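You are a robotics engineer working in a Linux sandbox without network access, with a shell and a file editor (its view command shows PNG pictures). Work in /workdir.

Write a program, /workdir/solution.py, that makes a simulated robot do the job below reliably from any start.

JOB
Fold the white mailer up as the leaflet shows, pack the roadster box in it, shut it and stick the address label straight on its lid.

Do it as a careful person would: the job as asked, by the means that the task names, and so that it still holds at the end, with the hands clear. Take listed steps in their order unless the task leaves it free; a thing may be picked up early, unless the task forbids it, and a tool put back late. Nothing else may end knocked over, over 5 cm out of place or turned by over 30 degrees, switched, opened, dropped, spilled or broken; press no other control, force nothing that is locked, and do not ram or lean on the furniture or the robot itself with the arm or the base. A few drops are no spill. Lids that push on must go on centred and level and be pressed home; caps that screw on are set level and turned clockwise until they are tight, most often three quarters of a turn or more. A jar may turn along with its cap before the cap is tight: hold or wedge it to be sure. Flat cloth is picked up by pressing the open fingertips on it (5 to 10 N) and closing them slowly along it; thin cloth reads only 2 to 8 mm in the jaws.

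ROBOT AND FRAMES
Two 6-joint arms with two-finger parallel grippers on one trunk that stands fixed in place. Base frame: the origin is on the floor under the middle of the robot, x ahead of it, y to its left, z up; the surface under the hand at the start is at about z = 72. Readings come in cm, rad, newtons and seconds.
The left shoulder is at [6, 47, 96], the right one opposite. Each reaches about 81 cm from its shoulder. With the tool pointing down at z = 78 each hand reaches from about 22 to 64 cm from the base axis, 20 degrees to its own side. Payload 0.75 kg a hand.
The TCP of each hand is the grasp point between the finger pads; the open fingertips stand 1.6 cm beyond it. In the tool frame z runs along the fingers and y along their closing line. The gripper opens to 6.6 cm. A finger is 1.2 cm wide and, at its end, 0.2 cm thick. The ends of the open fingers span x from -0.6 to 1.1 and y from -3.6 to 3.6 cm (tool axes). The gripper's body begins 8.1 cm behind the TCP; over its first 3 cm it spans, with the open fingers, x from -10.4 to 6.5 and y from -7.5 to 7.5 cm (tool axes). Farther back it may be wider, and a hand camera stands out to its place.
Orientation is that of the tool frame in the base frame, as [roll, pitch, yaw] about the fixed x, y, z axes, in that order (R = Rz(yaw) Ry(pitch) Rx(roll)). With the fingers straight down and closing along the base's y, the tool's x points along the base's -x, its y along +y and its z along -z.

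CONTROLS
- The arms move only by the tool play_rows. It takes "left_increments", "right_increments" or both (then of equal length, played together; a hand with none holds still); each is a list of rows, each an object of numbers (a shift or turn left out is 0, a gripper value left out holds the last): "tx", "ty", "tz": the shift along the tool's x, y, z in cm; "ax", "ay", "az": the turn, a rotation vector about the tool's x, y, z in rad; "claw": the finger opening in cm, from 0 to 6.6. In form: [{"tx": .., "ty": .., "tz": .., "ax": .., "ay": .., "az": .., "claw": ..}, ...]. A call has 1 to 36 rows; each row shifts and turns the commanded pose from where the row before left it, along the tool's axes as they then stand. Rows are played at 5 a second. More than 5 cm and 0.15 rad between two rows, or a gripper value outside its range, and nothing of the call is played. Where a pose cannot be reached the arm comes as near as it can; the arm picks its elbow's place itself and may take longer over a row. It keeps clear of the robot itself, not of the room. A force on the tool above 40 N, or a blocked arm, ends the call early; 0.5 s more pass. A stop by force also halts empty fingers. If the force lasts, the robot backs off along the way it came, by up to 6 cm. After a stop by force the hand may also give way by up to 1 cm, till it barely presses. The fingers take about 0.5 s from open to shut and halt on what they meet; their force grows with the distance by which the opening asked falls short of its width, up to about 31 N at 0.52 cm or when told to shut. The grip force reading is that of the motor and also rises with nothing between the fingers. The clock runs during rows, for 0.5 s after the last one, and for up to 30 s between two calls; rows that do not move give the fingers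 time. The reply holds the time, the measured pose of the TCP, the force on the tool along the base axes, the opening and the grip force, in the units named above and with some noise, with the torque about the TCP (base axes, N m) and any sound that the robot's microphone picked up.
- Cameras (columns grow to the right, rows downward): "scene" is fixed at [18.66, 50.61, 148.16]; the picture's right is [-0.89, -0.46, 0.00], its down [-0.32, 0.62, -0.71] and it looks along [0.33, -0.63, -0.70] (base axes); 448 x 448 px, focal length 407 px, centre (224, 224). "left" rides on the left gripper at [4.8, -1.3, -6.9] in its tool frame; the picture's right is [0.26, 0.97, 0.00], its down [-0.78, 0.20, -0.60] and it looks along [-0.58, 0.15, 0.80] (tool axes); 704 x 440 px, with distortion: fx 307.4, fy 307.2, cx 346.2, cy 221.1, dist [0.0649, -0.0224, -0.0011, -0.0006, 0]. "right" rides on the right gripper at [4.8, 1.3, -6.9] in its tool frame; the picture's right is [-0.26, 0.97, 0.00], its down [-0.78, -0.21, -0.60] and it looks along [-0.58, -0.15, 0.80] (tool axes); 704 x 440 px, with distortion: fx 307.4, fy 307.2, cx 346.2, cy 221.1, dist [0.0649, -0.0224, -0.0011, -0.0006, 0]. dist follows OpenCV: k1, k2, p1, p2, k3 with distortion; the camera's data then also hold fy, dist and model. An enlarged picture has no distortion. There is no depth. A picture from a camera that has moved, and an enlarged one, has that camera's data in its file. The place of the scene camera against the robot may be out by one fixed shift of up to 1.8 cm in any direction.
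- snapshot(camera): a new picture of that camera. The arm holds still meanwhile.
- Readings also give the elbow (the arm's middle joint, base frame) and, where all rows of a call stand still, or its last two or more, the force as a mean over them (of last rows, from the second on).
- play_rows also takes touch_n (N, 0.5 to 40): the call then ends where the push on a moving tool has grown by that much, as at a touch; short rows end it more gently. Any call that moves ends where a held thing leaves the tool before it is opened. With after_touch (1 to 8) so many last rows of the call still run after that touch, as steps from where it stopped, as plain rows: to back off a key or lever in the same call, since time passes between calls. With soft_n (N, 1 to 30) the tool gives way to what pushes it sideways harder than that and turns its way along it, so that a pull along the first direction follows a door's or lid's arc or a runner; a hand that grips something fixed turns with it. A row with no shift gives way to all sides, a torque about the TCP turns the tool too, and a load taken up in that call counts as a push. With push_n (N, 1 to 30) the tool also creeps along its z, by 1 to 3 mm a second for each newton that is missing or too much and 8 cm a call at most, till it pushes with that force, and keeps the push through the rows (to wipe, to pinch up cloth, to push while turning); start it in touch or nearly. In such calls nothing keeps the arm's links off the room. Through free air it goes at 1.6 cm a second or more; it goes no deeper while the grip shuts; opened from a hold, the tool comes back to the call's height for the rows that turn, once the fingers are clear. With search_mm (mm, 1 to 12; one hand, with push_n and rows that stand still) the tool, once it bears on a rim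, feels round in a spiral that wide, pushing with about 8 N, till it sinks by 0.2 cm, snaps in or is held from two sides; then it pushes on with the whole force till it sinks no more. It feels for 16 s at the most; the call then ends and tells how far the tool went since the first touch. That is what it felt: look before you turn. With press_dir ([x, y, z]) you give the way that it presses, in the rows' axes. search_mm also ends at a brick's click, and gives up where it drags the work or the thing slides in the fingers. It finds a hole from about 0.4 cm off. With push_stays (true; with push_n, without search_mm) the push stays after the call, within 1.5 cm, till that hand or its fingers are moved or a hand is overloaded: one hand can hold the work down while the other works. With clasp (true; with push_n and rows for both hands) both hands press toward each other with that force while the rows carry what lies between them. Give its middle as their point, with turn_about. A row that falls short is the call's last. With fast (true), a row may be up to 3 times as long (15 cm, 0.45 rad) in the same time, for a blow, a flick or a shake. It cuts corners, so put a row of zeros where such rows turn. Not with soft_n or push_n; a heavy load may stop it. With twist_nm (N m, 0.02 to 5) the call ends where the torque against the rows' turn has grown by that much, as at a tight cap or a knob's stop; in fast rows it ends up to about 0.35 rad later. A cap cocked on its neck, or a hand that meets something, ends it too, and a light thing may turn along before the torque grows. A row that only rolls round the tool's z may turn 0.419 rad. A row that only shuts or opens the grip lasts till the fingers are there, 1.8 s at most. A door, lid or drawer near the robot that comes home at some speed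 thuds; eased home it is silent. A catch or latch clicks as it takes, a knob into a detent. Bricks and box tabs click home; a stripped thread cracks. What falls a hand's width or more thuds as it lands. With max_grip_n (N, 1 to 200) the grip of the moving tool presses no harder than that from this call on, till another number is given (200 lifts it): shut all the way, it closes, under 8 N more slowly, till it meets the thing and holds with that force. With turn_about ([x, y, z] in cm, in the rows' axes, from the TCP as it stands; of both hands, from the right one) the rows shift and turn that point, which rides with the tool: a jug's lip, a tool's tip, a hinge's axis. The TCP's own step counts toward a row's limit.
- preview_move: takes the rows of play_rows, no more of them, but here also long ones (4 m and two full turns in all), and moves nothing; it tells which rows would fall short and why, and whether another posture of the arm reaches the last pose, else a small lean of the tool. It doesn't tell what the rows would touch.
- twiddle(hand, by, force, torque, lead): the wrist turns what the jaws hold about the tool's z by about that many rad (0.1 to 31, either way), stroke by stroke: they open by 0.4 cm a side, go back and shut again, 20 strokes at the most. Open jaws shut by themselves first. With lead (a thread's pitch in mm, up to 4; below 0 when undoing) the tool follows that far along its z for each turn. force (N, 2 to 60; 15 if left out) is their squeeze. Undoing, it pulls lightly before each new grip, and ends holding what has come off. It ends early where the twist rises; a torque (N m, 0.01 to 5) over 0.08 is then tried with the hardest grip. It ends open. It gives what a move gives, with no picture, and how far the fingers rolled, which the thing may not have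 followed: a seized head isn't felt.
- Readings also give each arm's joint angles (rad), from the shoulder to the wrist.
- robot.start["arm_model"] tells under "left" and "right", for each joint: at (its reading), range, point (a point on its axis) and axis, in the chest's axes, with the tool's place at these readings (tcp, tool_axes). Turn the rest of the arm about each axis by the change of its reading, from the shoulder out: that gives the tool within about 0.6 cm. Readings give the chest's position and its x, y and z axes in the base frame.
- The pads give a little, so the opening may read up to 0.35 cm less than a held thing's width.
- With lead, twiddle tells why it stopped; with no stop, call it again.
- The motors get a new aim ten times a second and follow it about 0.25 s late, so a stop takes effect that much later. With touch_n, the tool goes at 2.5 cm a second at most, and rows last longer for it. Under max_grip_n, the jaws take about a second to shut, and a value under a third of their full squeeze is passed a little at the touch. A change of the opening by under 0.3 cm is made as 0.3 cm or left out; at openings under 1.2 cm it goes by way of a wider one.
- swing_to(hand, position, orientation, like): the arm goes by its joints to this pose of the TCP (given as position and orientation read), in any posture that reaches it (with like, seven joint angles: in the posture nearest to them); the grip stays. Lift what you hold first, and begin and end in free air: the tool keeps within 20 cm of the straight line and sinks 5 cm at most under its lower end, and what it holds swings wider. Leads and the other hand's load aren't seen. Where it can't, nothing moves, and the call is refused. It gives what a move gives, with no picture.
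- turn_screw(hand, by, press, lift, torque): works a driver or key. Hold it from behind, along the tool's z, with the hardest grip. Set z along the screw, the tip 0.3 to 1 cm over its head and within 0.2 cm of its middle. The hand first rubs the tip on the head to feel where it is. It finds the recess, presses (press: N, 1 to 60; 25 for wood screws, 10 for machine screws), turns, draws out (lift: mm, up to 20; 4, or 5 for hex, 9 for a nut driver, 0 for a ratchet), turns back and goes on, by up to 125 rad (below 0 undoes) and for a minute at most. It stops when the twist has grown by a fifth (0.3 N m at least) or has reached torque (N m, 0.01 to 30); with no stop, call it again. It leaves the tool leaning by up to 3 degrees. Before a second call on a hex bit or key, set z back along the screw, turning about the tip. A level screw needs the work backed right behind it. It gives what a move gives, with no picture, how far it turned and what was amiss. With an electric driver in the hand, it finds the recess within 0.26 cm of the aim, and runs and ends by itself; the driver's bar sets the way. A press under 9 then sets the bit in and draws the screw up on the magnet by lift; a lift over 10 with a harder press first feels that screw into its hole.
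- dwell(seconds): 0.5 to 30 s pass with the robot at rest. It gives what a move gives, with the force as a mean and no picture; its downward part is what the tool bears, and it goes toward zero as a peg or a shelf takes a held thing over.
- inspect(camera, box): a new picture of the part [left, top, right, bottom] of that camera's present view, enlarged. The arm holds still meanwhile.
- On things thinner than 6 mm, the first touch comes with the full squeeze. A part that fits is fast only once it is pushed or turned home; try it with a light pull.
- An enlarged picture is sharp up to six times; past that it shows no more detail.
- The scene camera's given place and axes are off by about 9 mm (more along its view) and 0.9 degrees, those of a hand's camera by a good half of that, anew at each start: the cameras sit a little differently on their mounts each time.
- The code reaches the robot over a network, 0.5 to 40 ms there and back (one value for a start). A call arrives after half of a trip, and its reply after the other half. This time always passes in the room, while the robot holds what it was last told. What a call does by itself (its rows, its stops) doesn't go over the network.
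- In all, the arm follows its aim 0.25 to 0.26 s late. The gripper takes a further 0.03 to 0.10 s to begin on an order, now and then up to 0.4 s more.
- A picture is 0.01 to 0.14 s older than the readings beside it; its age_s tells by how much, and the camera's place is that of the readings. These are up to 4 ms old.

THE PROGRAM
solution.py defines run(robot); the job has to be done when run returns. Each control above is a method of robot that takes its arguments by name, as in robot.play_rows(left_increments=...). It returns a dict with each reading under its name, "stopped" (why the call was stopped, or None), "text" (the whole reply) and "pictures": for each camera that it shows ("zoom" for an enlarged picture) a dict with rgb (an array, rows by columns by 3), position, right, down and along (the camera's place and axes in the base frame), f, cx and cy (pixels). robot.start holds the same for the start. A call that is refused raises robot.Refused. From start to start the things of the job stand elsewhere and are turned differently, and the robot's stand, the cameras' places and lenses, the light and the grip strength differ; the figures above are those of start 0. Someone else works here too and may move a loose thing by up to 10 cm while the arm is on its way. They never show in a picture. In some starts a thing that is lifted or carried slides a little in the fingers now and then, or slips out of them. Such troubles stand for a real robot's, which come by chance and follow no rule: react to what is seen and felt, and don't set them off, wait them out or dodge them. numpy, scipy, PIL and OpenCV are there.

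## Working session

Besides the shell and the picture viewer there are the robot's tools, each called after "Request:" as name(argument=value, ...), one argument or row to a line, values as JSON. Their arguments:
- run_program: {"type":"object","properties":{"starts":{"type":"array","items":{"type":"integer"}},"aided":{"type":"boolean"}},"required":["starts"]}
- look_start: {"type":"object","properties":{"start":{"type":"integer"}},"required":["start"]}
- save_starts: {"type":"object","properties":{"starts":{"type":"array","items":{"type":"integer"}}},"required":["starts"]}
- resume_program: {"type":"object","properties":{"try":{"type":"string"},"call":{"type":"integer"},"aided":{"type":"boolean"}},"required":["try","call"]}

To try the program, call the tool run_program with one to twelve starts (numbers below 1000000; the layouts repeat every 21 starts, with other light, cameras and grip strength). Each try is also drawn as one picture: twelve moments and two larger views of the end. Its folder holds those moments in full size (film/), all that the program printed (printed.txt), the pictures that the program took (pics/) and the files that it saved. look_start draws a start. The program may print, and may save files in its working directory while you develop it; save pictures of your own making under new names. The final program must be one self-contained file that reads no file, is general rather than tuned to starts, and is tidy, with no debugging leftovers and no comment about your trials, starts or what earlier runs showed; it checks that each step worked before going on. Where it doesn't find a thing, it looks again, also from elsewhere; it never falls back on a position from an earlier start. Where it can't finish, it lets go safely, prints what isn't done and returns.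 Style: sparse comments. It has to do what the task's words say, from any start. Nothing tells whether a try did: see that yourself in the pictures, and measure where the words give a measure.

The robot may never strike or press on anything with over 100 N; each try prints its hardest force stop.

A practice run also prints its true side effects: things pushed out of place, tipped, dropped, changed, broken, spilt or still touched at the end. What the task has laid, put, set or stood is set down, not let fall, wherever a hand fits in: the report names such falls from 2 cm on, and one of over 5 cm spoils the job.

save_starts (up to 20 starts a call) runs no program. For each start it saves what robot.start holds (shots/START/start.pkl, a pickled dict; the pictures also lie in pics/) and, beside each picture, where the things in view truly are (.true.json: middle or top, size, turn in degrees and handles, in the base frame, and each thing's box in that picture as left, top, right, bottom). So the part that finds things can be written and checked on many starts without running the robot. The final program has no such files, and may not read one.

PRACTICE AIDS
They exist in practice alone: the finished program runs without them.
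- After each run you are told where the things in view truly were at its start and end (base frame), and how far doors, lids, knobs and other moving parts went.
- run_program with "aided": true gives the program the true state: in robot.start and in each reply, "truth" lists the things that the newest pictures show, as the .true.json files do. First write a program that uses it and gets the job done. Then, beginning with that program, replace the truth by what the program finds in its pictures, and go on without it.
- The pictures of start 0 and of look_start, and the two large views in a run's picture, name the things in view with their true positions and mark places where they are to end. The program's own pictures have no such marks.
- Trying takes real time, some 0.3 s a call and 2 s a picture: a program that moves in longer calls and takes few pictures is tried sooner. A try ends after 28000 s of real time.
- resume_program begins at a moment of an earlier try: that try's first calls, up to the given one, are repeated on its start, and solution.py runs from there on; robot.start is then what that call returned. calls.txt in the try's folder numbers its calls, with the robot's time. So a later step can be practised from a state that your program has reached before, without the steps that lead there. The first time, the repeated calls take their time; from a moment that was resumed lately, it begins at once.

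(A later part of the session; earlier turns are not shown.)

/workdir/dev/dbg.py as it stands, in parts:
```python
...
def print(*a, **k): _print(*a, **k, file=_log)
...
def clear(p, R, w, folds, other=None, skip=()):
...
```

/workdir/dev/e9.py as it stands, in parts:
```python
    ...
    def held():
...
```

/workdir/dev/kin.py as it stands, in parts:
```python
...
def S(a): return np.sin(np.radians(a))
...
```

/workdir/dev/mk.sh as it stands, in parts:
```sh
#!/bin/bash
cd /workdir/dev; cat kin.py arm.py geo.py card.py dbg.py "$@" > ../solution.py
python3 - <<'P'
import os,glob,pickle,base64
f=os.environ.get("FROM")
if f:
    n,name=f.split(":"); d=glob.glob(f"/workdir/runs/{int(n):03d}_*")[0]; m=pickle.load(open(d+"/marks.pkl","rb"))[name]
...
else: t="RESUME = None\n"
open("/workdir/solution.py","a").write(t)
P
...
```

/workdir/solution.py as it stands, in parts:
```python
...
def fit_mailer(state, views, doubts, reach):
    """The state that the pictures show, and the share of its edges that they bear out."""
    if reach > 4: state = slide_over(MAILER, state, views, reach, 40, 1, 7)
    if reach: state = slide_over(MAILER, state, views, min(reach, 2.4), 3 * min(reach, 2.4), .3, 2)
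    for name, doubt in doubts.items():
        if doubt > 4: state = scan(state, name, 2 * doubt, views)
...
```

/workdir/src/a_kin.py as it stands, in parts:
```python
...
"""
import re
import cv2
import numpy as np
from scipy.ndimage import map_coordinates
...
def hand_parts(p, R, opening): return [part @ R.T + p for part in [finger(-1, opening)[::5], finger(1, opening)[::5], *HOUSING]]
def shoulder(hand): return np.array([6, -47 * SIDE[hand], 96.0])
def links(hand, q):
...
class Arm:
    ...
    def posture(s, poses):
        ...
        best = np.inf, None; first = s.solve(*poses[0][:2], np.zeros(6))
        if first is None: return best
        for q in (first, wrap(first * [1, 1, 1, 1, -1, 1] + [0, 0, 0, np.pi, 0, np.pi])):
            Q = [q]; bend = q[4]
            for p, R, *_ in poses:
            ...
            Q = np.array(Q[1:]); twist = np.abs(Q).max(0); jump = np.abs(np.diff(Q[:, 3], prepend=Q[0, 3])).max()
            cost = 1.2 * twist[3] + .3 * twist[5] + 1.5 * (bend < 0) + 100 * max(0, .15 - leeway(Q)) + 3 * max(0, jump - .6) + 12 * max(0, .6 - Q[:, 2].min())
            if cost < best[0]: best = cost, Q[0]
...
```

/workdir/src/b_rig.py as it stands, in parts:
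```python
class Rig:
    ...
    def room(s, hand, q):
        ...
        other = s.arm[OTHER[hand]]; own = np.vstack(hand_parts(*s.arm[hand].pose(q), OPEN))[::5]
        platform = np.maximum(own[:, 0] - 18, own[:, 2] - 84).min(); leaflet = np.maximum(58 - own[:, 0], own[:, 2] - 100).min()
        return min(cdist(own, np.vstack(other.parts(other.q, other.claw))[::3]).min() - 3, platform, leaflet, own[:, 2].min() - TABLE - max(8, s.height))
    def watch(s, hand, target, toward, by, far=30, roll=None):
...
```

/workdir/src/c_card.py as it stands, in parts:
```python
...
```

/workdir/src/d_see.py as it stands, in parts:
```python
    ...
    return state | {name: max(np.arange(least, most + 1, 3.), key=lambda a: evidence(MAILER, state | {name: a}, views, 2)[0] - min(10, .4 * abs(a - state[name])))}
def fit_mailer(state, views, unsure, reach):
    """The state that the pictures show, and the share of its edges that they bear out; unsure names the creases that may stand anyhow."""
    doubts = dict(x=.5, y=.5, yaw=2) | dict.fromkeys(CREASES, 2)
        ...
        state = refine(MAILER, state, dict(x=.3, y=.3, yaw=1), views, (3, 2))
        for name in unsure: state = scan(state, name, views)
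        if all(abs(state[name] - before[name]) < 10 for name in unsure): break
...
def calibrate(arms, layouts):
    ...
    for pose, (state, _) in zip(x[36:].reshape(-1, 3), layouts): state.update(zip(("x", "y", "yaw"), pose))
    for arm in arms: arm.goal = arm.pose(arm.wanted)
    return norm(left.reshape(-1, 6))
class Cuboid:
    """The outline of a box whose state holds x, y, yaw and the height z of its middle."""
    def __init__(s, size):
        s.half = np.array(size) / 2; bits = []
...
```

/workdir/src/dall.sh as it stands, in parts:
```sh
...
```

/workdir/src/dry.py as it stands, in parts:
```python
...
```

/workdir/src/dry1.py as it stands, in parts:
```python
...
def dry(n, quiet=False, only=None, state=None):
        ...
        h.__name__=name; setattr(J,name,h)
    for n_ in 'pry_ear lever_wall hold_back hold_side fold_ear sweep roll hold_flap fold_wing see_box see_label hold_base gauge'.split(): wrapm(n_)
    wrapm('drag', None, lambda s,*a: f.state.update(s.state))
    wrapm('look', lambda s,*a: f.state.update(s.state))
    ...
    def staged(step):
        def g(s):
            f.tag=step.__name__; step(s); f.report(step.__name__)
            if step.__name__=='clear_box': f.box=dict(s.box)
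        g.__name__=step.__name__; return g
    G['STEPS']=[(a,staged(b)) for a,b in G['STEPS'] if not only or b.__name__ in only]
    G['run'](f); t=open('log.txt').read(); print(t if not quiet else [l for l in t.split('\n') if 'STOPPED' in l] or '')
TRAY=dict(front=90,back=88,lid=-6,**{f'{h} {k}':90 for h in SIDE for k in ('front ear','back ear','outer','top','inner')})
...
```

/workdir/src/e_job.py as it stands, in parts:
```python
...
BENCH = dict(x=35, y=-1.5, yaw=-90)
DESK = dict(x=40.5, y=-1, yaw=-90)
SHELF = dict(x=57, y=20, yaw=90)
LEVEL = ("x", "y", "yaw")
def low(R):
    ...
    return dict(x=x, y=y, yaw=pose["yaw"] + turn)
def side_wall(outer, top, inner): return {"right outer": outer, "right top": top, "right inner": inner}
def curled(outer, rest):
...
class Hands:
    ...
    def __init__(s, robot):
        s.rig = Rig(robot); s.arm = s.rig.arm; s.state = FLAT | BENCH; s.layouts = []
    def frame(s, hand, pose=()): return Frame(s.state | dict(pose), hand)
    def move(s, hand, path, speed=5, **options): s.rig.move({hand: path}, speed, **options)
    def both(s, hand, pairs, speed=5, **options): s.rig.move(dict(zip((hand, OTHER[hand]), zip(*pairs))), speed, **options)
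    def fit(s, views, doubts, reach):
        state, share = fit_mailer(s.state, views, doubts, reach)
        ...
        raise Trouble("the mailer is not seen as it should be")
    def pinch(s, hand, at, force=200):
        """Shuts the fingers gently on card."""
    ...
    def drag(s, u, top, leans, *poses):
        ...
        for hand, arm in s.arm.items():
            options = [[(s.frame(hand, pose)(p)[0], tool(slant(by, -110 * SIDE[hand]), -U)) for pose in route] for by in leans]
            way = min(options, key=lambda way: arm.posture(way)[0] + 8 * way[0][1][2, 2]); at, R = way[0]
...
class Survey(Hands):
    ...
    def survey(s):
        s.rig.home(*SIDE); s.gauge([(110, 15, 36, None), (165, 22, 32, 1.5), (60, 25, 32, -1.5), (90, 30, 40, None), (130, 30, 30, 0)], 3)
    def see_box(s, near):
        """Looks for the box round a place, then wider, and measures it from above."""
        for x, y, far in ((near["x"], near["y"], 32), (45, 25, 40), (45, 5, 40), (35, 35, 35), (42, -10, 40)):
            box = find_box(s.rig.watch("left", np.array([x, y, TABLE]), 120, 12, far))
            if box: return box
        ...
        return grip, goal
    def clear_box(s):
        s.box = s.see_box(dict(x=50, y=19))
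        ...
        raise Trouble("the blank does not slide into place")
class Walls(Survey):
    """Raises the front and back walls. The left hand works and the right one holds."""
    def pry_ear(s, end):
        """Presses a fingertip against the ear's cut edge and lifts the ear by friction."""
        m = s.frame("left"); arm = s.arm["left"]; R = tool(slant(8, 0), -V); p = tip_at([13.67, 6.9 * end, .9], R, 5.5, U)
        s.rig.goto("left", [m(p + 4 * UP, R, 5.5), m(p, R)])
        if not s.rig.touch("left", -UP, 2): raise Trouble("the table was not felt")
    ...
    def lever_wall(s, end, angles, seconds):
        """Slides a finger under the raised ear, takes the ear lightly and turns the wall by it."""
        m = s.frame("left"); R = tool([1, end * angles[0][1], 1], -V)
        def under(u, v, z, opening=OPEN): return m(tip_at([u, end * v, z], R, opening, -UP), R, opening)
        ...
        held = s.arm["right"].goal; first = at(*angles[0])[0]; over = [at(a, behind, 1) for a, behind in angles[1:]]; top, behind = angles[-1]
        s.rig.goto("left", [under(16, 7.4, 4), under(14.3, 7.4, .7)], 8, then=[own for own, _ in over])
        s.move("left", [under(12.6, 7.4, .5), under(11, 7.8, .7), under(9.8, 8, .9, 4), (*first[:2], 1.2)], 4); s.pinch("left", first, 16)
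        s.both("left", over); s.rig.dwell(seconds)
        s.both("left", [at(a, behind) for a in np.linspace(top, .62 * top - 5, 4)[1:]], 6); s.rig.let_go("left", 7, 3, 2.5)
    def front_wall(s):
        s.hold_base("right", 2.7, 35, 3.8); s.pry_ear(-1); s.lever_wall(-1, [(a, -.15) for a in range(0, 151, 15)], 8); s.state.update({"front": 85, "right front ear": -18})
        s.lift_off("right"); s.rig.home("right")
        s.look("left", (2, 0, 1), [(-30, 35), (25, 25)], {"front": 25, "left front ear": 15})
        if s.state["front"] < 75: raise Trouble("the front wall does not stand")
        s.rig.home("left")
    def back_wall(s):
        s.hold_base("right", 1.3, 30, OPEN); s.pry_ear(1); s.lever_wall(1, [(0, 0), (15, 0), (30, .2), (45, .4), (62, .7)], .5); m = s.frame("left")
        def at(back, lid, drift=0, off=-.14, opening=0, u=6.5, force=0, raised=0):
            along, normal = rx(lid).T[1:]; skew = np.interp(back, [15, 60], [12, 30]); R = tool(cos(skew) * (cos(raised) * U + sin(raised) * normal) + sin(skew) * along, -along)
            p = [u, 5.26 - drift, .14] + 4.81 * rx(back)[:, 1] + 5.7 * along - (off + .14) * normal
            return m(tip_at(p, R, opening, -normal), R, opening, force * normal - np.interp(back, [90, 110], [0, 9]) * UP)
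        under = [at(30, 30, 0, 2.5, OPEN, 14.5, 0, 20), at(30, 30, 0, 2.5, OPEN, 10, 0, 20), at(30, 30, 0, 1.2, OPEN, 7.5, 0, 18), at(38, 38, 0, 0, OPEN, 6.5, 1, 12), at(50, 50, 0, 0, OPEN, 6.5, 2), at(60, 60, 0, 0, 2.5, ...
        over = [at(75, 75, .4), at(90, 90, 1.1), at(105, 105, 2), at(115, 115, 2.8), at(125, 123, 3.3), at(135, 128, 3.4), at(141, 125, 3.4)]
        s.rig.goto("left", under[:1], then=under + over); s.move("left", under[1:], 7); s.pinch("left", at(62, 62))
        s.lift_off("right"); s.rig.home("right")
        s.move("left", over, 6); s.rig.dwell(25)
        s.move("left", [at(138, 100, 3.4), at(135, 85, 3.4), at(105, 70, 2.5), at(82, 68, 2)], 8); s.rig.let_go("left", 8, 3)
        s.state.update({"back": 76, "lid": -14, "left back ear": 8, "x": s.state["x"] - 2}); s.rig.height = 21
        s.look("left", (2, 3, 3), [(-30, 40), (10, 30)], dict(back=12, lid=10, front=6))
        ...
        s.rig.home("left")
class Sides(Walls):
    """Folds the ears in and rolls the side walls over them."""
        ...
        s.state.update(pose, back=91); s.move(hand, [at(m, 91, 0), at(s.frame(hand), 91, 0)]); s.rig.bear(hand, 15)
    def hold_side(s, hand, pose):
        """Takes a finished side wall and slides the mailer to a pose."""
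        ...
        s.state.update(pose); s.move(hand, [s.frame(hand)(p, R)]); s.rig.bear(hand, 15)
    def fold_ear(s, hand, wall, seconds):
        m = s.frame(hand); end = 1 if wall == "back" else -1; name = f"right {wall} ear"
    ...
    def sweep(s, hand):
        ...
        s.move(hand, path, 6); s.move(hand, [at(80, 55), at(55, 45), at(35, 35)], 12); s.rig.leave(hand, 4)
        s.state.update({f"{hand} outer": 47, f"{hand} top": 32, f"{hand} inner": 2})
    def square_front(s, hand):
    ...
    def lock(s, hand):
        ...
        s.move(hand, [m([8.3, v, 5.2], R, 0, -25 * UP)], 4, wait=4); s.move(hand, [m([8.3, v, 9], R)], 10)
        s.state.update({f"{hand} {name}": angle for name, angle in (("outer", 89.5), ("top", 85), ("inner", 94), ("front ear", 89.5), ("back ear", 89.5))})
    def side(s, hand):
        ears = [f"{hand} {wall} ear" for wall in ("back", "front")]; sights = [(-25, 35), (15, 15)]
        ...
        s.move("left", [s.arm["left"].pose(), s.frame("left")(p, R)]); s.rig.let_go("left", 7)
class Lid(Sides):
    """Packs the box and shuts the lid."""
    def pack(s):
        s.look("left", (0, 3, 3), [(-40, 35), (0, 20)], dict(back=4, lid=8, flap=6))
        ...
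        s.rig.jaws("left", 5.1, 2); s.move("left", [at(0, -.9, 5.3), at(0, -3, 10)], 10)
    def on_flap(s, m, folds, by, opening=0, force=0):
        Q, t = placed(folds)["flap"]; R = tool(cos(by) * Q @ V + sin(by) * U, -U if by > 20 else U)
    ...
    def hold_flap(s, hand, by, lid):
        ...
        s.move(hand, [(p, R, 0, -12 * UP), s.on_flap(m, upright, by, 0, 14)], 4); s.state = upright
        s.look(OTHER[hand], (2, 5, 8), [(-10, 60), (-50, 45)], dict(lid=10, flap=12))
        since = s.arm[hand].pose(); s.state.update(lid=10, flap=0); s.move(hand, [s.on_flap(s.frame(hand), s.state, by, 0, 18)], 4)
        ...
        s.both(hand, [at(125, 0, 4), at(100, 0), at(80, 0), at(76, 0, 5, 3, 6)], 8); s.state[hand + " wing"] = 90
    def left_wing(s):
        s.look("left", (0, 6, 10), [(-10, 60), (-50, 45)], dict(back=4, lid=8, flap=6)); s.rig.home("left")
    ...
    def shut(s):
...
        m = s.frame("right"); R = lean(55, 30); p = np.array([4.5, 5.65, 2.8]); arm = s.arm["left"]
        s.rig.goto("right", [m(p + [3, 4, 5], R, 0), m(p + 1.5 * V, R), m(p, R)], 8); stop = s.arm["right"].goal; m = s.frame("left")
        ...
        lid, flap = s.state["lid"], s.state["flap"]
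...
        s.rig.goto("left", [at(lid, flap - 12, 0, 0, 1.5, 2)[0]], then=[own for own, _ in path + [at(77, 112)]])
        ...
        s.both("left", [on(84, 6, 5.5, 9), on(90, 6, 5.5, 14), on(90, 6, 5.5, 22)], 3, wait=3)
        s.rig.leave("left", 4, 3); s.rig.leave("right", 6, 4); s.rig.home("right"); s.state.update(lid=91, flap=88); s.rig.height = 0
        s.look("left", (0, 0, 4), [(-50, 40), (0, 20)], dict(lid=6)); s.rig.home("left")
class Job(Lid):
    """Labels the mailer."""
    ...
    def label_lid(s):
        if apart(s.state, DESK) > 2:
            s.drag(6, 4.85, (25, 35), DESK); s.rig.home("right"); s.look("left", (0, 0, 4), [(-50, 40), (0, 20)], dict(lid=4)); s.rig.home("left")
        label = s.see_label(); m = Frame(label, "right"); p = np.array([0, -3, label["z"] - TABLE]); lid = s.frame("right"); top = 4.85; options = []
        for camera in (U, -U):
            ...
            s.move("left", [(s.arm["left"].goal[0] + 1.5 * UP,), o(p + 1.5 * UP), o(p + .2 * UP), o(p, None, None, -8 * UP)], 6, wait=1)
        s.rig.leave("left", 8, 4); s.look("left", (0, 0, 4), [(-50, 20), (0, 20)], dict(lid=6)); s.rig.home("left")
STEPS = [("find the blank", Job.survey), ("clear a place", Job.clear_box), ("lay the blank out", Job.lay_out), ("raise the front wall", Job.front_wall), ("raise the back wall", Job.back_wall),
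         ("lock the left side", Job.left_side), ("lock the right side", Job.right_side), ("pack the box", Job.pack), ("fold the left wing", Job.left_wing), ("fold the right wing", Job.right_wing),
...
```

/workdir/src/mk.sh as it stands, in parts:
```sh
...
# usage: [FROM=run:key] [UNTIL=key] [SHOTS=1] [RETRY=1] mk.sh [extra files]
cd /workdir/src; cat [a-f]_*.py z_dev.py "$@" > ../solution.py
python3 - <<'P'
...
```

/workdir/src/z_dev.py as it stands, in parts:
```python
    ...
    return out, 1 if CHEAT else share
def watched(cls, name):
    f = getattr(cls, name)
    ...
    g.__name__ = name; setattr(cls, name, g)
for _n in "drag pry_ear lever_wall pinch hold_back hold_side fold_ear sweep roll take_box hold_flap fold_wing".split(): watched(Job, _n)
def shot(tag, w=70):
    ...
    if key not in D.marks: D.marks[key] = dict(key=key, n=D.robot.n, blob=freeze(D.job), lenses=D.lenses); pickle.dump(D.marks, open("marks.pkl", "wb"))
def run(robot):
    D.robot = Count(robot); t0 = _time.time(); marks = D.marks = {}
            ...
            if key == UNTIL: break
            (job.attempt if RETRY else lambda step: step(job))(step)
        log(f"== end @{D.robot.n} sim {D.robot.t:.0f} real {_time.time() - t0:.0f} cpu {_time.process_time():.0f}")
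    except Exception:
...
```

View /workdir/runs/121_start7/film.png

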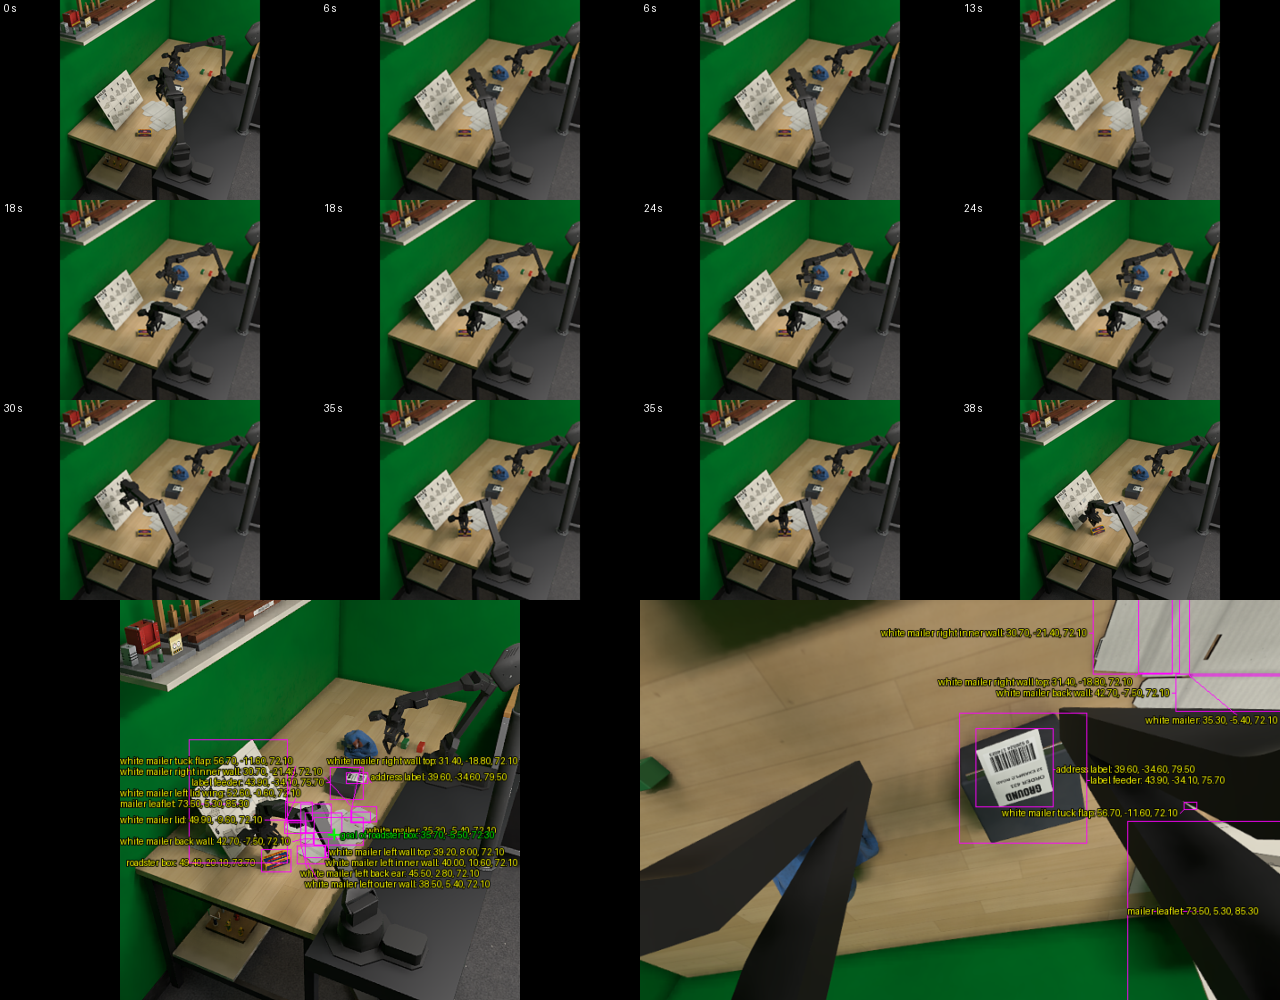

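```bash
cd /workdir/src; cp e_job.py /workdir/dev/e_job_129.py; python3 - <<'P'
def sub(t,a,b,n=1):
    assert t.count(a)>=1,a
    return t.replace(a,b) if n==0 else t.replace(a,b,n)
def cut(t,a,b,new):
    i=t.index(a); j=t.index(b,i); return t[:i]+new+t[j:]
t=open('a_kin.py').read()
t=sub(t,"def shoulder(hand)",'''CORNERS = np.vstack([grid(*zip(part[0], part[-1])) for part in HOUSING])
def off_platform(points):
    """How far points are from the robot's own platform."""
    return np.maximum(points[:, 0] - 18, points[:, 2] - 84).min()
def shoulder(hand)''')
t=sub(t,"        if first is None: return best\n","        if first is None: return best\n        crowding = 5 * max(0, 1.5 - min(off_platform(CORNERS @ R.T + p) for p, R, *_ in poses))\n")
t=sub(t,"cost = 1.2 * twist[3]","cost = crowding + 1.2 * twist[3]")
open('a_kin.py','w').write(t)
t=open('b_rig.py').read()
t=sub(t,"platform = np.maximum(own[:, 0] - 18, own[:, 2] - 84).min(); leaflet","leaflet"); t=sub(t,"- 3, platform, leaflet","- 3, off_platform(own), leaflet")
open('b_rig.py','w').write(t)
t=open('d_see.py').read()
t=sub(t,"def fit_mailer(state, views, unsure, reach):","def fit_mailer(state, views, unsure, others, reach):")
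t=sub(t,'''    """The state that the pictures show, and the share of its edges that they bear out; unsure names the creases that may stand anyhow."""''','''    """The state that the pictures show, and the share of its edges that they bear out.

    unsure names the creases that may stand anyhow; others lists sets of angles that are worth a try.
    """''')
t=sub(t,"        for name in unsure: state = scan(state, name, views)","        state = max([state | other for other in ({}, *others)], key=lambda option: evidence(MAILER, option, views, 3)[0])\n        for name in unsure: state = scan(state, name, views)")
t=sub(t,'''    for arm in arms: arm.goal = arm.pose(arm.wanted)
    return norm(left.reshape(-1, 6))''','''    for arm in arms: arm.goal = arm.pose(arm.wanted)
    left = norm(left.reshape(-1, 6))
    if left.max() < 8: return left
    sightings, k = [(sightings, k) for _, sightings in layouts for k in range(len(sightings))][left.argmax()]; del sightings[k]
    return calibrate(arms, layouts)''')
open('d_see.py','w').write(t)

t=open('e_job.py').read()
t=sub(t,'DESK = dict','TRAY = dict(x=36.6, y=0, yaw=-90)\nDESK = dict')
t=sub(t,'def side_wall(outer, top, inner): return {"right outer": outer, "right top": top, "right inner": inner}','def side_wall(outer, top, inner, hand="right"): return {hand + " outer": outer, hand + " top": top, hand + " inner": inner}')
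t=sub(t,"s.layouts = []\n","s.layouts = []\n        s.box = dict(x=50, y=19); s.clicked = set(); s.tries = 0\n")
t=cut(t,"    def fit(s, views","    def pinch(",'''    def fits(s, hand, target, sights, unsure, others):
        views = []
        for more in (sights, [(40, 25), (-50, 30)]):
            views += [s.rig.watch(hand, s.frame(hand)(np.array(target))[0], s.state["yaw"] + 90 + SIDE[hand] * (toward - 90), by, 27) for toward, by in more]
            for reach in (2.4, 12): yield fit_mailer(s.state, views, unsure, others, reach)
    def look(s, hand, target, sights, unsure, others=()):
        """Measures the mailer anew; where it isn't as expected, searches wider and looks from elsewhere too."""
        state, share = None, .18
        for fit in s.fits(hand, target, sights, unsure, others):
            if fit[1] > share: state, share = fit
            if share > .25: break
        if not state: raise Trouble("the mailer is not seen as it should be")
        s.state = state; s.rig.height = RAISED * (MAILER.edges(state)[0][:, 2].max() > TABLE + 7)
    def withdraw(s):
        """Lets go of whatever the hands hold, and takes them clear."""
        s.rig.height = RAISED
        for hand, arm in s.arm.items():
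            with suppress(Trouble): s.rig.sync(hand); s.rig.jaws(hand, min(OPEN, arm.width + 1.5), 2, max_grip_n=200)
        for hand, arm in s.arm.items():
            for back, up in ((6, 4), (3, 2), (0, 6)):
                with suppress(Trouble):
                    s.rig.sync(hand)
                    if arm.goal[0][2] < TABLE + RAISED: s.rig.leave(hand, back, up)
                    break
            with suppress(Trouble): s.rig.home(hand)
''')
t=sub(t,'LEVEL = (','RAISED = 21\nLEVEL = (')
t=sub(t,"tool(slant(by, -110 * SIDE[hand]), -U)) for pose in route] for by in leans]","tool(slant(by, -toward * SIDE[hand]), -U)) for pose in route] for by, toward in grid(leans, (110, 70, 30))]")
t=sub(t,"(130, 30, 30, 0)], 3)\n","(130, 30, 30, 0)], 3)\n        return True\n")
t=sub(t,'''            box = find_box(s.rig.watch("left", np.array([x, y, TABLE]), 120, 12, far))''','''            box = find_box(s.rig.watch("left", np.array([x, y, TABLE]), 120, 12, far))''')
t=cut(t,"    def clear_box(s)","class Walls",'''    def carry(s, path, speed):
        """Carries the box; if the way is blocked, sets it down where it is."""
        try: s.move("left", path, speed, carry=True)
        except Trouble:
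            s.rig.sync("left"); s.box = s.box | dict(zip("xy", s.arm["left"].goal[0]))
            if s.arm["left"].width > 3: s.rig.touch("left", -UP, s.arm["left"].goal[0][2] - TABLE - 1.2)
            raise
    def clear_box(s):
        s.box = s.see_box(s.box)
        if s.box["y"] > SHELF["y"] + 10 or apart(s.box, SHELF) < 3 + s.tries: s.rig.home("left"); return True
        grip, goal = s.take_box(SHELF, [1.2, 0])
        s.carry([holding(s.box, grip, 1.2), holding(goal, grip, 1.2), holding(goal, grip, .1), (*holding(goal, grip), None, -3 * UP)], 8)
        s.box = goal; s.rig.let_go("left", 7, 2, OPEN)
    def on_bench(s, slack=0): return apart(s.state, BENCH) < 1.8 + slack and abs(s.state["yaw"] - BENCH["yaw"]) < 4 + 2 * slack and s.state["x"] > BENCH["x"] - .8 - slack
    def to_bench(s):
        """The blank turns less than the fingertips do, so they go farther round."""
        halfway = dict(x=np.clip(s.state["x"], 31, BENCH["x"]), y=(s.state["y"] + BENCH["y"]) / 2)
        s.drag(11.2, CARD, (0, 10, 20, 30), halfway, BENCH | dict(yaw=BENCH["yaw"] + .3 * wrap(BENCH["yaw"] - s.state["yaw"], 360)))
        s.state.update(BENCH); s.rig.home(*SIDE)
    def lay_out(s):
        try: s.to_bench()
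        except Trouble: s.withdraw(); s.rig.height = 0
        s.gauge([(90, 20, 24, 0), (150, 35, 24, 2), (30, 35, 24, -2), (100, 50, 24, 1), (60, 50, 24, -1), (180, 15, 26, -2.5), (130, 55, 26, -1)], 7)
        return s.on_bench(.2 * s.tries)
''')
# walls
t=sub(t,'''        s.rig.goto("left", [under(16, 7.4, 4), under(14.3, 7.4, .7)], 8, then=[own for own, _ in over])
        s.move("left", [under(12.6, 7.4, .5), under(11, 7.8, .7), under(9.8, 8, .9, 4), (*first[:2], 1.2)], 4); s.pinch("left", first, 16)''','''        if angles[0][0]: s.rig.goto("left", [(first[0] - 7 * first[1][:, 2], first[1], 4), first[:2]], 8, then=[own for own, _ in over])
        else:
            s.rig.goto("left", [under(16, 7.4, 4), under(14.3, 7.4, .7)], 8, then=[own for own, _ in over])
            s.move("left", [under(12.6, 7.4, .5), under(11, 7.8, .7), under(9.8, 8, .9, 4), (*first[:2], 1.2)], 4)
        s.pinch("left", first, 16)''')
t=sub(t,"        m = s.frame(\"left\"); R = tool([1, end * angles[0][1], 1], -V)","        if not angles[0][0]: s.pry_ear(end)\n        m = s.frame(\"left\"); R = tool([1, end * angles[0][1], 1], -V)")
t=cut(t,"    def front_wall(s)","        def at(back, lid, drift",'''    def front_wall(s):
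        s.look("left", (2, 0, 1), [(-30, 35), (25, 25)], ["front"]); now = s.state["front"]
        if now > 80 - 3 * s.tries: return True
        s.rig.home("left")
        if not s.on_bench(1): return s.to_bench()
        s.hold_base("right", 2.7, 35, 3.8); s.lever_wall(-1, [(a, -.15) for a in np.linspace(now * (now > 12), 150, 11)], 8)
        s.state.update({"front": 88, "right front ear": -18}); s.lift_off("right"); s.rig.home("right")
    def back_wall(s):
        s.look("left", (2, 3, 3), [(-30, 40), (10, 30)], ["back", "lid", "front"]); now = s.state["back"]; s.rig.home("left")
        if now > 62: return True
        if now < 12 and not s.on_bench(2.5): return s.to_bench()
        s.hold_base("right", 1.3, 30, OPEN); lying = now + s.state["lid"]
        if now < 25:
            s.lever_wall(1, [(now * (now > 12), 0), (30, .2), (45, .4), (62, .7)] if now > 12 else [(0, 0), (15, 0), (30, .2), (45, .4), (62, .7)], .5); now = lying = 30
        s.overfold(now, lying)
    def overfold(s, back, lid):
        """Takes the lid, which stands at that angle to the table, and bends the back wall far over by it."""
        m = s.frame("left"); s.rig.height = RAISED * (back > 35)
''')
t=sub(t,"def at(back, lid, drift=0, off=-.14, opening=0, u=6.5, force=0, raised=0):","def at(back, lid, drift=0, off=-.14, opening=0, u=6.5, force=0, raised=0, m=m):")
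t=cut(t,"        under = [at(30, 30","class Sides",'''        def bench(*angles): return at(*angles, m=s.frame("left", dict(x=BENCH["x"] - .2, yaw=-90)))
        under = [at(back, lid, 0, 2.5, OPEN, 14.5, 0, 20), at(back, lid, 0, 2.5, OPEN, 10, 0, 20), at(back, lid, 0, 1.2, OPEN, 7.5, 0, 18)]
        under += [at(back + k * (62 - back), lid + k * (62 - lid), 0, 0, opening, 6.5, force, raised) for k, opening, force, raised in ((.25, OPEN, 1, 12), (.6, OPEN, 2, 0), (.94, 2.5, 2, 0))]
        over = [bench(*angles) for angles in ((62, 62), (75, 75, .4), (90, 90, 1.1), (105, 105, 2), (115, 115, 2.8), (125, 123, 3.3), (135, 128, 3.4), (141, 125, 3.4))]
        s.rig.goto("left", under[:1], then=under + over); s.move("left", under[1:], 7); s.pinch("left", at(62, 62))
        s.rig.height = RAISED; s.lift_off("right"); s.rig.home("right")
        s.move("left", over, 6); s.rig.dwell(25)
        s.move("left", [bench(138, 100, 3.4), bench(135, 85, 3.4), bench(105, 70, 2.5), bench(82, 68, 2)], 8); s.rig.let_go("left", 8, 3)
        s.state.update({"back": 76, "lid": -14, "left back ear": 8, "x": BENCH["x"] - 2.2, "yaw": -90})
''')
t=sub(t,'''        s.state.update({f"{hand} outer": 47, f"{hand} top": 32, f"{hand} inner": 2})''','''        s.state.update(side_wall(*SWEPT, hand))''')
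t=sub(t,'RAISED = 21\n','RAISED = 21\nSWEPT, SPRUNG, LOCKED = (46, 32, 2), (50, 53, 65), (89.5, 85, 94)\n')
t=sub(t,'''        s.state.update({f"{hand} {name}": angle for name, angle in (("outer", 89.5), ("top", 85), ("inner", 94), ("front ear", 89.5), ("back ear", 89.5))})''','''        s.state.update(side_wall(*LOCKED, hand) | dict.fromkeys([hand + " front ear", hand + " back ear"], 89.5), front=89); s.clicked.add(hand)''')
t=cut(t,"    def side(s, hand)","class Lid",'''    def see_side(s, hand, *more):
        """Looks at one side, and tells whether it is locked."""
        s.look(hand, (7, 0, 2), [(-25, 35), (15, 15)], [*more, *side_wall(0, 0, 0, hand)], [side_wall(*folds, hand) for folds in (ZERO, SWEPT, SPRUNG, LOCKED)])
        return hand in s.clicked and s.state[hand + " outer"] > 80
    def side(s, hand):
        ears = {wall: f"{hand} {wall} ear" for wall in ("back", "front")}
        for k in range(4):
            s.see_side(hand, "front", "lid", *ears.values())
            loose = [wall for wall, ear in ears.items() if s.state[ear] < 75 - 3 * k]
            if not loose or s.state[hand + " outer"] > 25: break
            if k == 3: raise Trouble(f"the {hand} ears do not stay in")
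            for wall in loose: s.fold_ear(hand, wall, 6)
        if s.state[hand + " outer"] < 35: s.sweep(hand)
        if hand == "left": s.square_front(hand)
        s.roll(hand)
    def left_side(s):
        if s.see_side("left", "back", "lid"): return True
        s.rig.home("left"); s.hold_back("right", dict(x=35, y=4, yaw=-90)); s.side("left"); s.rig.let_go("right", 9); s.rig.home("right")
    def right_side(s):
        s.rig.home("left"); done = s.see_side("right", "lid"); s.rig.home("right")
        if done: return True
        s.hold_side("left", dict(x=35, y=6, yaw=-90)); s.side("right"); s.rig.home("right")
        s.move("left", [s.arm["left"].pose()]); s.slide_tray("left", TRAY); s.rig.let_go("left", 7)
''')
t=cut(t,"    def hold_side(s","    def fold_ear",'''    def slide_tray(s, hand, pose): s.state.update(pose); s.move(hand, [s.frame(hand)(*WALL_GRIP)])
    def hold_side(s, hand, pose):
        """Takes a finished side wall and slides the mailer to a pose."""
        p, R = WALL_GRIP; m = s.frame(hand)
        s.rig.goto(hand, [m(p - 7 * R[:, 2], R, 4), m(p, R)], 8); s.pinch(hand, m(p, R)); s.slide_tray(hand, pose); s.rig.bear(hand, 15)
''')
t=sub(t,'RAISED = 21\n','RAISED = 21\nWALL_GRIP = np.array([8.49, 0, 2.2]), tool(slant(35, -90), -V)\n')
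t=cut(t,"    def pack(s)","    def on_flap",'''    def strayed(s):
        """Brings the open tray back if it has left its place, and tells whether it had."""
        if apart(s.state, TRAY) < 2.5 + s.tries or s.state["lid"] > 25: return False
        s.hold_side("left", TRAY); s.rig.let_go("left", 7)
        return True
    def packed(s):
        u, v, _ = s.frame("left").local(np.array([s.box["x"], s.box["y"], 0]))
        return abs(u) < 2 and -1.4 < v < 2.8 and abs(wrap(s.box["yaw"] - s.state["yaw"], 180)) < 12
    def pack(s):
        s.look("left", (0, 3, 3), [(-40, 35), (0, 20)], ["lid", "flap"])
        if s.strayed(): return False
        s.box = s.see_box(s.box)
        if s.packed(): return True
        m = s.frame("left"); grip, goal = s.take_box(s.state, [7, 0]); R = holding(goal, grip)[1]
        def at(u, v, z): return m([u, v, 1.7 + z])[0], R
        beside = m.local(holding(s.box, grip)[0])[0] > 15 or s.box["x"] > s.state["x"] + 12
        first = [holding(s.box, grip, 1.2), at(17, -1.5, 1.2), at(16, -1.5, 6)] if beside else [holding(s.box, grip, 6)]
        s.carry(first + [at(0, -1.5, 6), at(0, -.7, 4.8)], 8); s.carry([at(0, -.7, .4), (*at(0, -.7, .3), None, -3 * UP)], 5)
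        s.box = goal; s.rig.jaws("left", 5.1, 2); s.move("left", [at(0, -.9, 5.3), at(0, -3, 10)], 10)
''')
t=sub(t,'[(-10, 60), (-50, 45)], dict(lid=10, flap=12))','[(-10, 60), (-50, 45)], ["lid", "flap"])')
t=cut(t,"    def left_wing(s)","        m = s.frame(\"left\")\n        def at(a): return s.on_flap",'''    def see_lid(s, hand, *more, others=()): s.look(hand, (0, 6, 10), [(-10, 60), (-50, 45)], ["lid", "flap", *more], others)
    def left_wing(s):
        s.see_lid("left", "left wing")
        if s.state["left wing"] > 87 - 2 * s.tries: return True
        if s.strayed(): return False
        s.rig.home("left"); s.hold_flap("right", 30, 6); s.fold_wing("left"); s.rig.let_go("right", 6, 0, 3); s.rig.home("right"); s.state["lid"] = 2
    def right_wing(s):
        """Also bends the tuck flap, by which the lid is held."""
        s.see_lid("left", "right wing"); loose = s.state["right wing"] < 87 - 2 * s.tries
        if not loose and s.state["flap"] > 35: return True
        if s.strayed(): return False
        s.hold_flap("left", 6, 0)
        if loose: s.fold_wing("right")
        s.rig.home("right")
''')
t=sub(t,'''        s.look("left", (0, 6, 10), [(-10, 60), (-50, 45)], {"lid": 8, "flap": 10, "right wing": 12}); s.rig.home("left"); s.state["x"] += globals().get("BIAS", 0)
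''','''        s.see_lid("left", others=[dict(lid=0, flap=50), dict(lid=50, flap=44), dict(lid=91.4, flap=88)])
        if s.state["lid"] > 86: return True
        if s.strayed(): return False
        s.rig.home("left"); s.state["x"] += globals().get("BIAS", 0)
''')
t=sub(t,'''        path = [at(lid, flap, 0, 0, 1.5), at(lid + 6, 75, 4, 0, 1.2), at(12, 92, 8, 1, .6), at(25, 108, 8.5, 3), at(40, 120, 8.5, 4), at(52, 126, 8.5, 4)]''','''        path = [at(lid, flap, 0, 0, 1.5)] + [at(max(min(lid + 6, 52), a), *more) for a, *more in ((-20, 75, 4, 0, 1.2), (12, 92, 8, 1, .6), (25, 108, 8.5, 3), (40, 120, 8.5, 4), (52, 126, 8.5, 4))]''')
t=sub(t,'''s.state.update(lid=91, flap=88); s.rig.height = 0
        s.look("left", (0, 0, 4), [(-50, 40), (0, 20)], dict(lid=6)); s.rig.home("left")
''','''s.state.update(lid=91, flap=88)
''')
t=sub(t,'''        if apart(s.state, DESK) > 2:
            s.drag(6, 4.85, (25, 35), DESK); s.rig.home("right"); s.look("left", (0, 0, 4), [(-50, 40), (0, 20)], dict(lid=4)); s.rig.home("left")
''','''        s.look("left", (0, 0, 4), [(-50, 40), (0, 20)], []); s.rig.home("left")
        if apart(s.state, DESK) > 2: s.drag(6, 4.85, (25, 35), DESK); s.rig.home("right"); return False
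''')
t=sub(t,'''s.look("left", (0, 0, 4), [(-50, 20), (0, 20)], dict(lid=6)); s.rig.home("left")
''','''s.look("left", (0, 0, 4), [(-50, 20), (0, 20)], []); s.rig.home("left")
        return True
    def attempt(s, step):
        """Repeats a step, which looks first and then acts, till it finds its work done."""
        for s.tries in range(6):
            try:
                if step(s): return True
            except Trouble as trouble: print("Trying again:", trouble); s.withdraw()
        return False
''')
open('e_job.py','w').write(t)
t=open('a_kin.py').read(); t=t.replace("import re\n","import re\nfrom contextlib import suppress\n"); open('a_kin.py','w').write(t)

t=open('z_dev.py').read()
t=cut(t,"def fit_mailer(state","def watched",'''def fit_mailer(state, views, unsure, others, reach):
    t0 = _time.process_time(); out, share = _fit_mailer(state, views, unsure, others, reach); t0 = _time.process_time() - t0
    T = true_state(); D.notes.append(dict(views=[v.index for v in views], state=dict(state), doubts=unsure, others=others, reach=reach, out=dict(out), share=share, true=T, stage=D.stage))
    log(f"  fit {views[-1].index} r{reach} {share:.2f}", diff(out, T) if T else "", "|", " ".join(f"{short(k)}={x:.{1 if k in LEVEL else 0}f}" for k, x in out.items() if k in unsure or k in LEVEL and not T))
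    return out, share
_withdraw = Job.withdraw
def withdraw(s):
    e = sys.exc_info()
    if e[1]:
        log("TROUBLE", D.robot.n, " < ".join(f.name for f in traceback.extract_tb(e[2])[:0:-1] if f.name not in ("g", "move", "<lambda>", "both", "call")), repr(e[1])[:150]); [at(h) for h in SIDE]; shot("trouble")
        if not RETRY: raise SystemError("no retry")
    _withdraw(s)
Job.withdraw = withdraw
_find_box = find_box
def find_box(view, *a):
    out = _find_box(view, *a); b = D.robot.T.get("roadster box")
    if b: T = mine(dict(x=b["centre"][0], y=b["centre"][1], yaw=b["yaw"])); log(f"  box {view.index} true {T['x']:.1f} {T['y']:.1f} z{b['centre'][2] - 72:.1f} {T['yaw']:.0f}", out and f"{out['x'] - T['x']:+.1f} {out['y'] - T['y']:+.1f} {wrap(out['yaw'] - T['yaw'], 180):+.0f}")
    return out
''')
t=sub(t,"            (job.attempt if RETRY else lambda step: step(job))(step)","            if not job.attempt(step): raise SystemError('gave up')")
t=sub(t,"take_box hold_flap","take_box overfold hold_flap")
open('z_dev.py','w').write(t)
t=open('dry1.py').read()
t=t.replace("step(s); f.report(step.__name__)","out=step(s)\n            if out: f.report(step.__name__)").replace("f.box=dict(s.box)\n","f.box=dict(s.box)\n            if step.__name__=='pack': f.box=dict(s.box)\n            return out\n").replace("wrapm('drag', None,","wrapm('to_bench', None, lambda s,*a: f.state.update(s.state)); wrapm('drag', None,").replace("hold_base gauge","hold_base gauge overfold")
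open('dry1.py','w').write(t)
P
sed -i 's/RETRY = {int(e(.RETRY.,0))}/RETRY = {int(e("RETRY",1))}/' mk.sh; grep -n RETRY mk.sh | cut -c1-200; ./mk.sh && time ./dall.sh ":" 4 16
```

```text
2:# usage: [FROM=run:key] [UNTIL=key] [SHOTS=1] [RETRY=1] mk.sh [extra files]
11:open("/workdir/solution.py","a").write(t+f"UNTIL = {e('UNTIL')!r}; SHOTS = {int(e('SHOTS',1))}; RETRY = {int(e("RETRY",1))}; CHEAT = {int(e('CHEAT',0))}; TRACE = {e('TRACE','')!r}; DO = {e('DO','')
4 survey: calls 16 pics 6 t 27 {} clear_box: calls 30 pics 9 t 46 {} lay_out: calls 95 pics 23 t 146 {'r:feeder': (1.7, 'drag')} front_wall: calls 141 pics 27 t 222 {} back_wall: calls 206 pics 31 t 343 {'arms': (1.0, 'pry_ear'), 'l:box': (0.4, 'overfold')} left_side: calls 313 pics 39 t 507 {'l:bodyz': (0.9, 'sweep'), 'l:card': (0.7, 'roll'), 'l:swingcard': (1.4, 'roll'), 'r:bodyz': (0.5, 'sweep'), 'r:card': (0.8, 'sweep')} right_side: calls 425 pics 47 t 673 {'arms': (1.1, 'roll'), 'r:stand': (0.8, 'fold_ear'), 'r:bodyz': (0.9, 'sweep'), 'r:card': (0.3, 'sweep'), 'r:swingcard': (2.2, 'roll')} pack: calls 454 pics 54 t 708 {'l:card': (0.2, 'pack')} left_wing: calls 505 pics 60 t 770 {} right_wing: calls 556 pics 66 t 834 {'l:stand': (0.4, 'right_wing')} shut: calls 595 pics 70 t 883 {'l:card': (0.8, 'shut'), 'l:swingcard': (1.8, 'shut'), 'r:swingcard': (2.3, 'shut')} label_lid: calls 660 pics 79 t 980 {'l:box': (1.9, 'label_lid'), 'l:card': (1.0, 'label_lid'), 'r:feeder': (1.3, 'label_lid')}
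16 survey: calls 16 pics 6 t 28 {} clear_box: calls 31 pics 9 t 49 {} lay_out: calls 98 pics 23 t 149 {} front_wall: calls 144 pics 27 t 225 {} back_wall: calls 209 pics 31 t 346 {'arms': (1.0, 'pry_ear'), 'l:box': (0.4, 'overfold')} left_side: calls 316 pics 39 t 510 {'l:bodyz': (0.9, 'sweep'), 'l:card': (0.7, 'roll'), 'l:swingcard': (1.4, 'roll'), 'r:bodyz': (0.5, 'sweep'), 'r:card': (0.8, 'sweep')} right_side: calls 428 pics 47 t 676 {'arms': (1.1, 'roll'), 'r:stand': (0.8, 'fold_ear'), 'r:bodyz': (0.9, 'sweep'), 'r:card': (0.3, 'sweep'), 'r:swingcard': (2.2, 'roll')} pack: calls 457 pics 54 t 718 {'l:card': (0.5, 'pack')} left_wing: calls 508 pics 60 t 780 {} right_wing: calls 559 pics 66 t 844 {'l:stand': (0.4, 'right_wing')} shut: calls 598 pics 70 t 894 {'l:card': (0.8, 'shut'), 'l:swingcard': (1.8, 'shut'), 'r:swingcard': (2.3, 'shut')} label_lid: calls 663 pics 79 t 993 {'l:box': (1.9, 'label_lid'), 'l:card': (1.0, 'label_lid'), 'r:feeder': (1.3, 'label_lid')}
real	0m51.370s
user	1m37.169s
sys	0m2.391s
```

```bash
cd /workdir/src; python3 - <<'P'
t=open('z_dev.py').read()
t=t.replace('''        log(f"== end @''','''        D.robot.snapshot(camera="scene"); log("  label", label_truth())
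        log(f"== end @''')
t=t.replace("def run(robot):",'''def label_truth():
    T = D.robot.T
    if "address label" not in T or "white mailer" not in T: return ""
    L = T["address label"]; S = true_state(True); p = Frame(S, "right").local(np.array(L["centre"], float))
    return f"u {p[0]:.2f} v {p[1]:.2f} z {p[2]:.2f} yaw {wrap(L['yaw'] - S['yaw'], 360):.0f} lid {S['lid']:.0f} flap {S['flap']:.0f}"
def run(robot):''')
open('z_dev.py','w').write(t)
P
cat > sm.sh <<'E'
#!/bin/bash
# sm.sh run : one line per start
for d in /workdir/runs/$1*_start*; do echo "$(basename $d): $(grep '^== ' $d/log.txt | tail -1) $(grep '^  label u' $d/log.txt | tail -1) $(grep STOPPED $d/log.txt | sed 's/ < g:[0-9]*//g; s/ < <lambda>:[0-9]*//; s/move:[0-9]* < //g' | cut -c1-230)"; grep TROUBLE $d/log.txt | sed 's/ < attempt//; s/; the commanded.*//; s/^/    /' | cut -c1-170 | head -${2:-4}; done
E
./mk.sh
```

```text
(no output)
```

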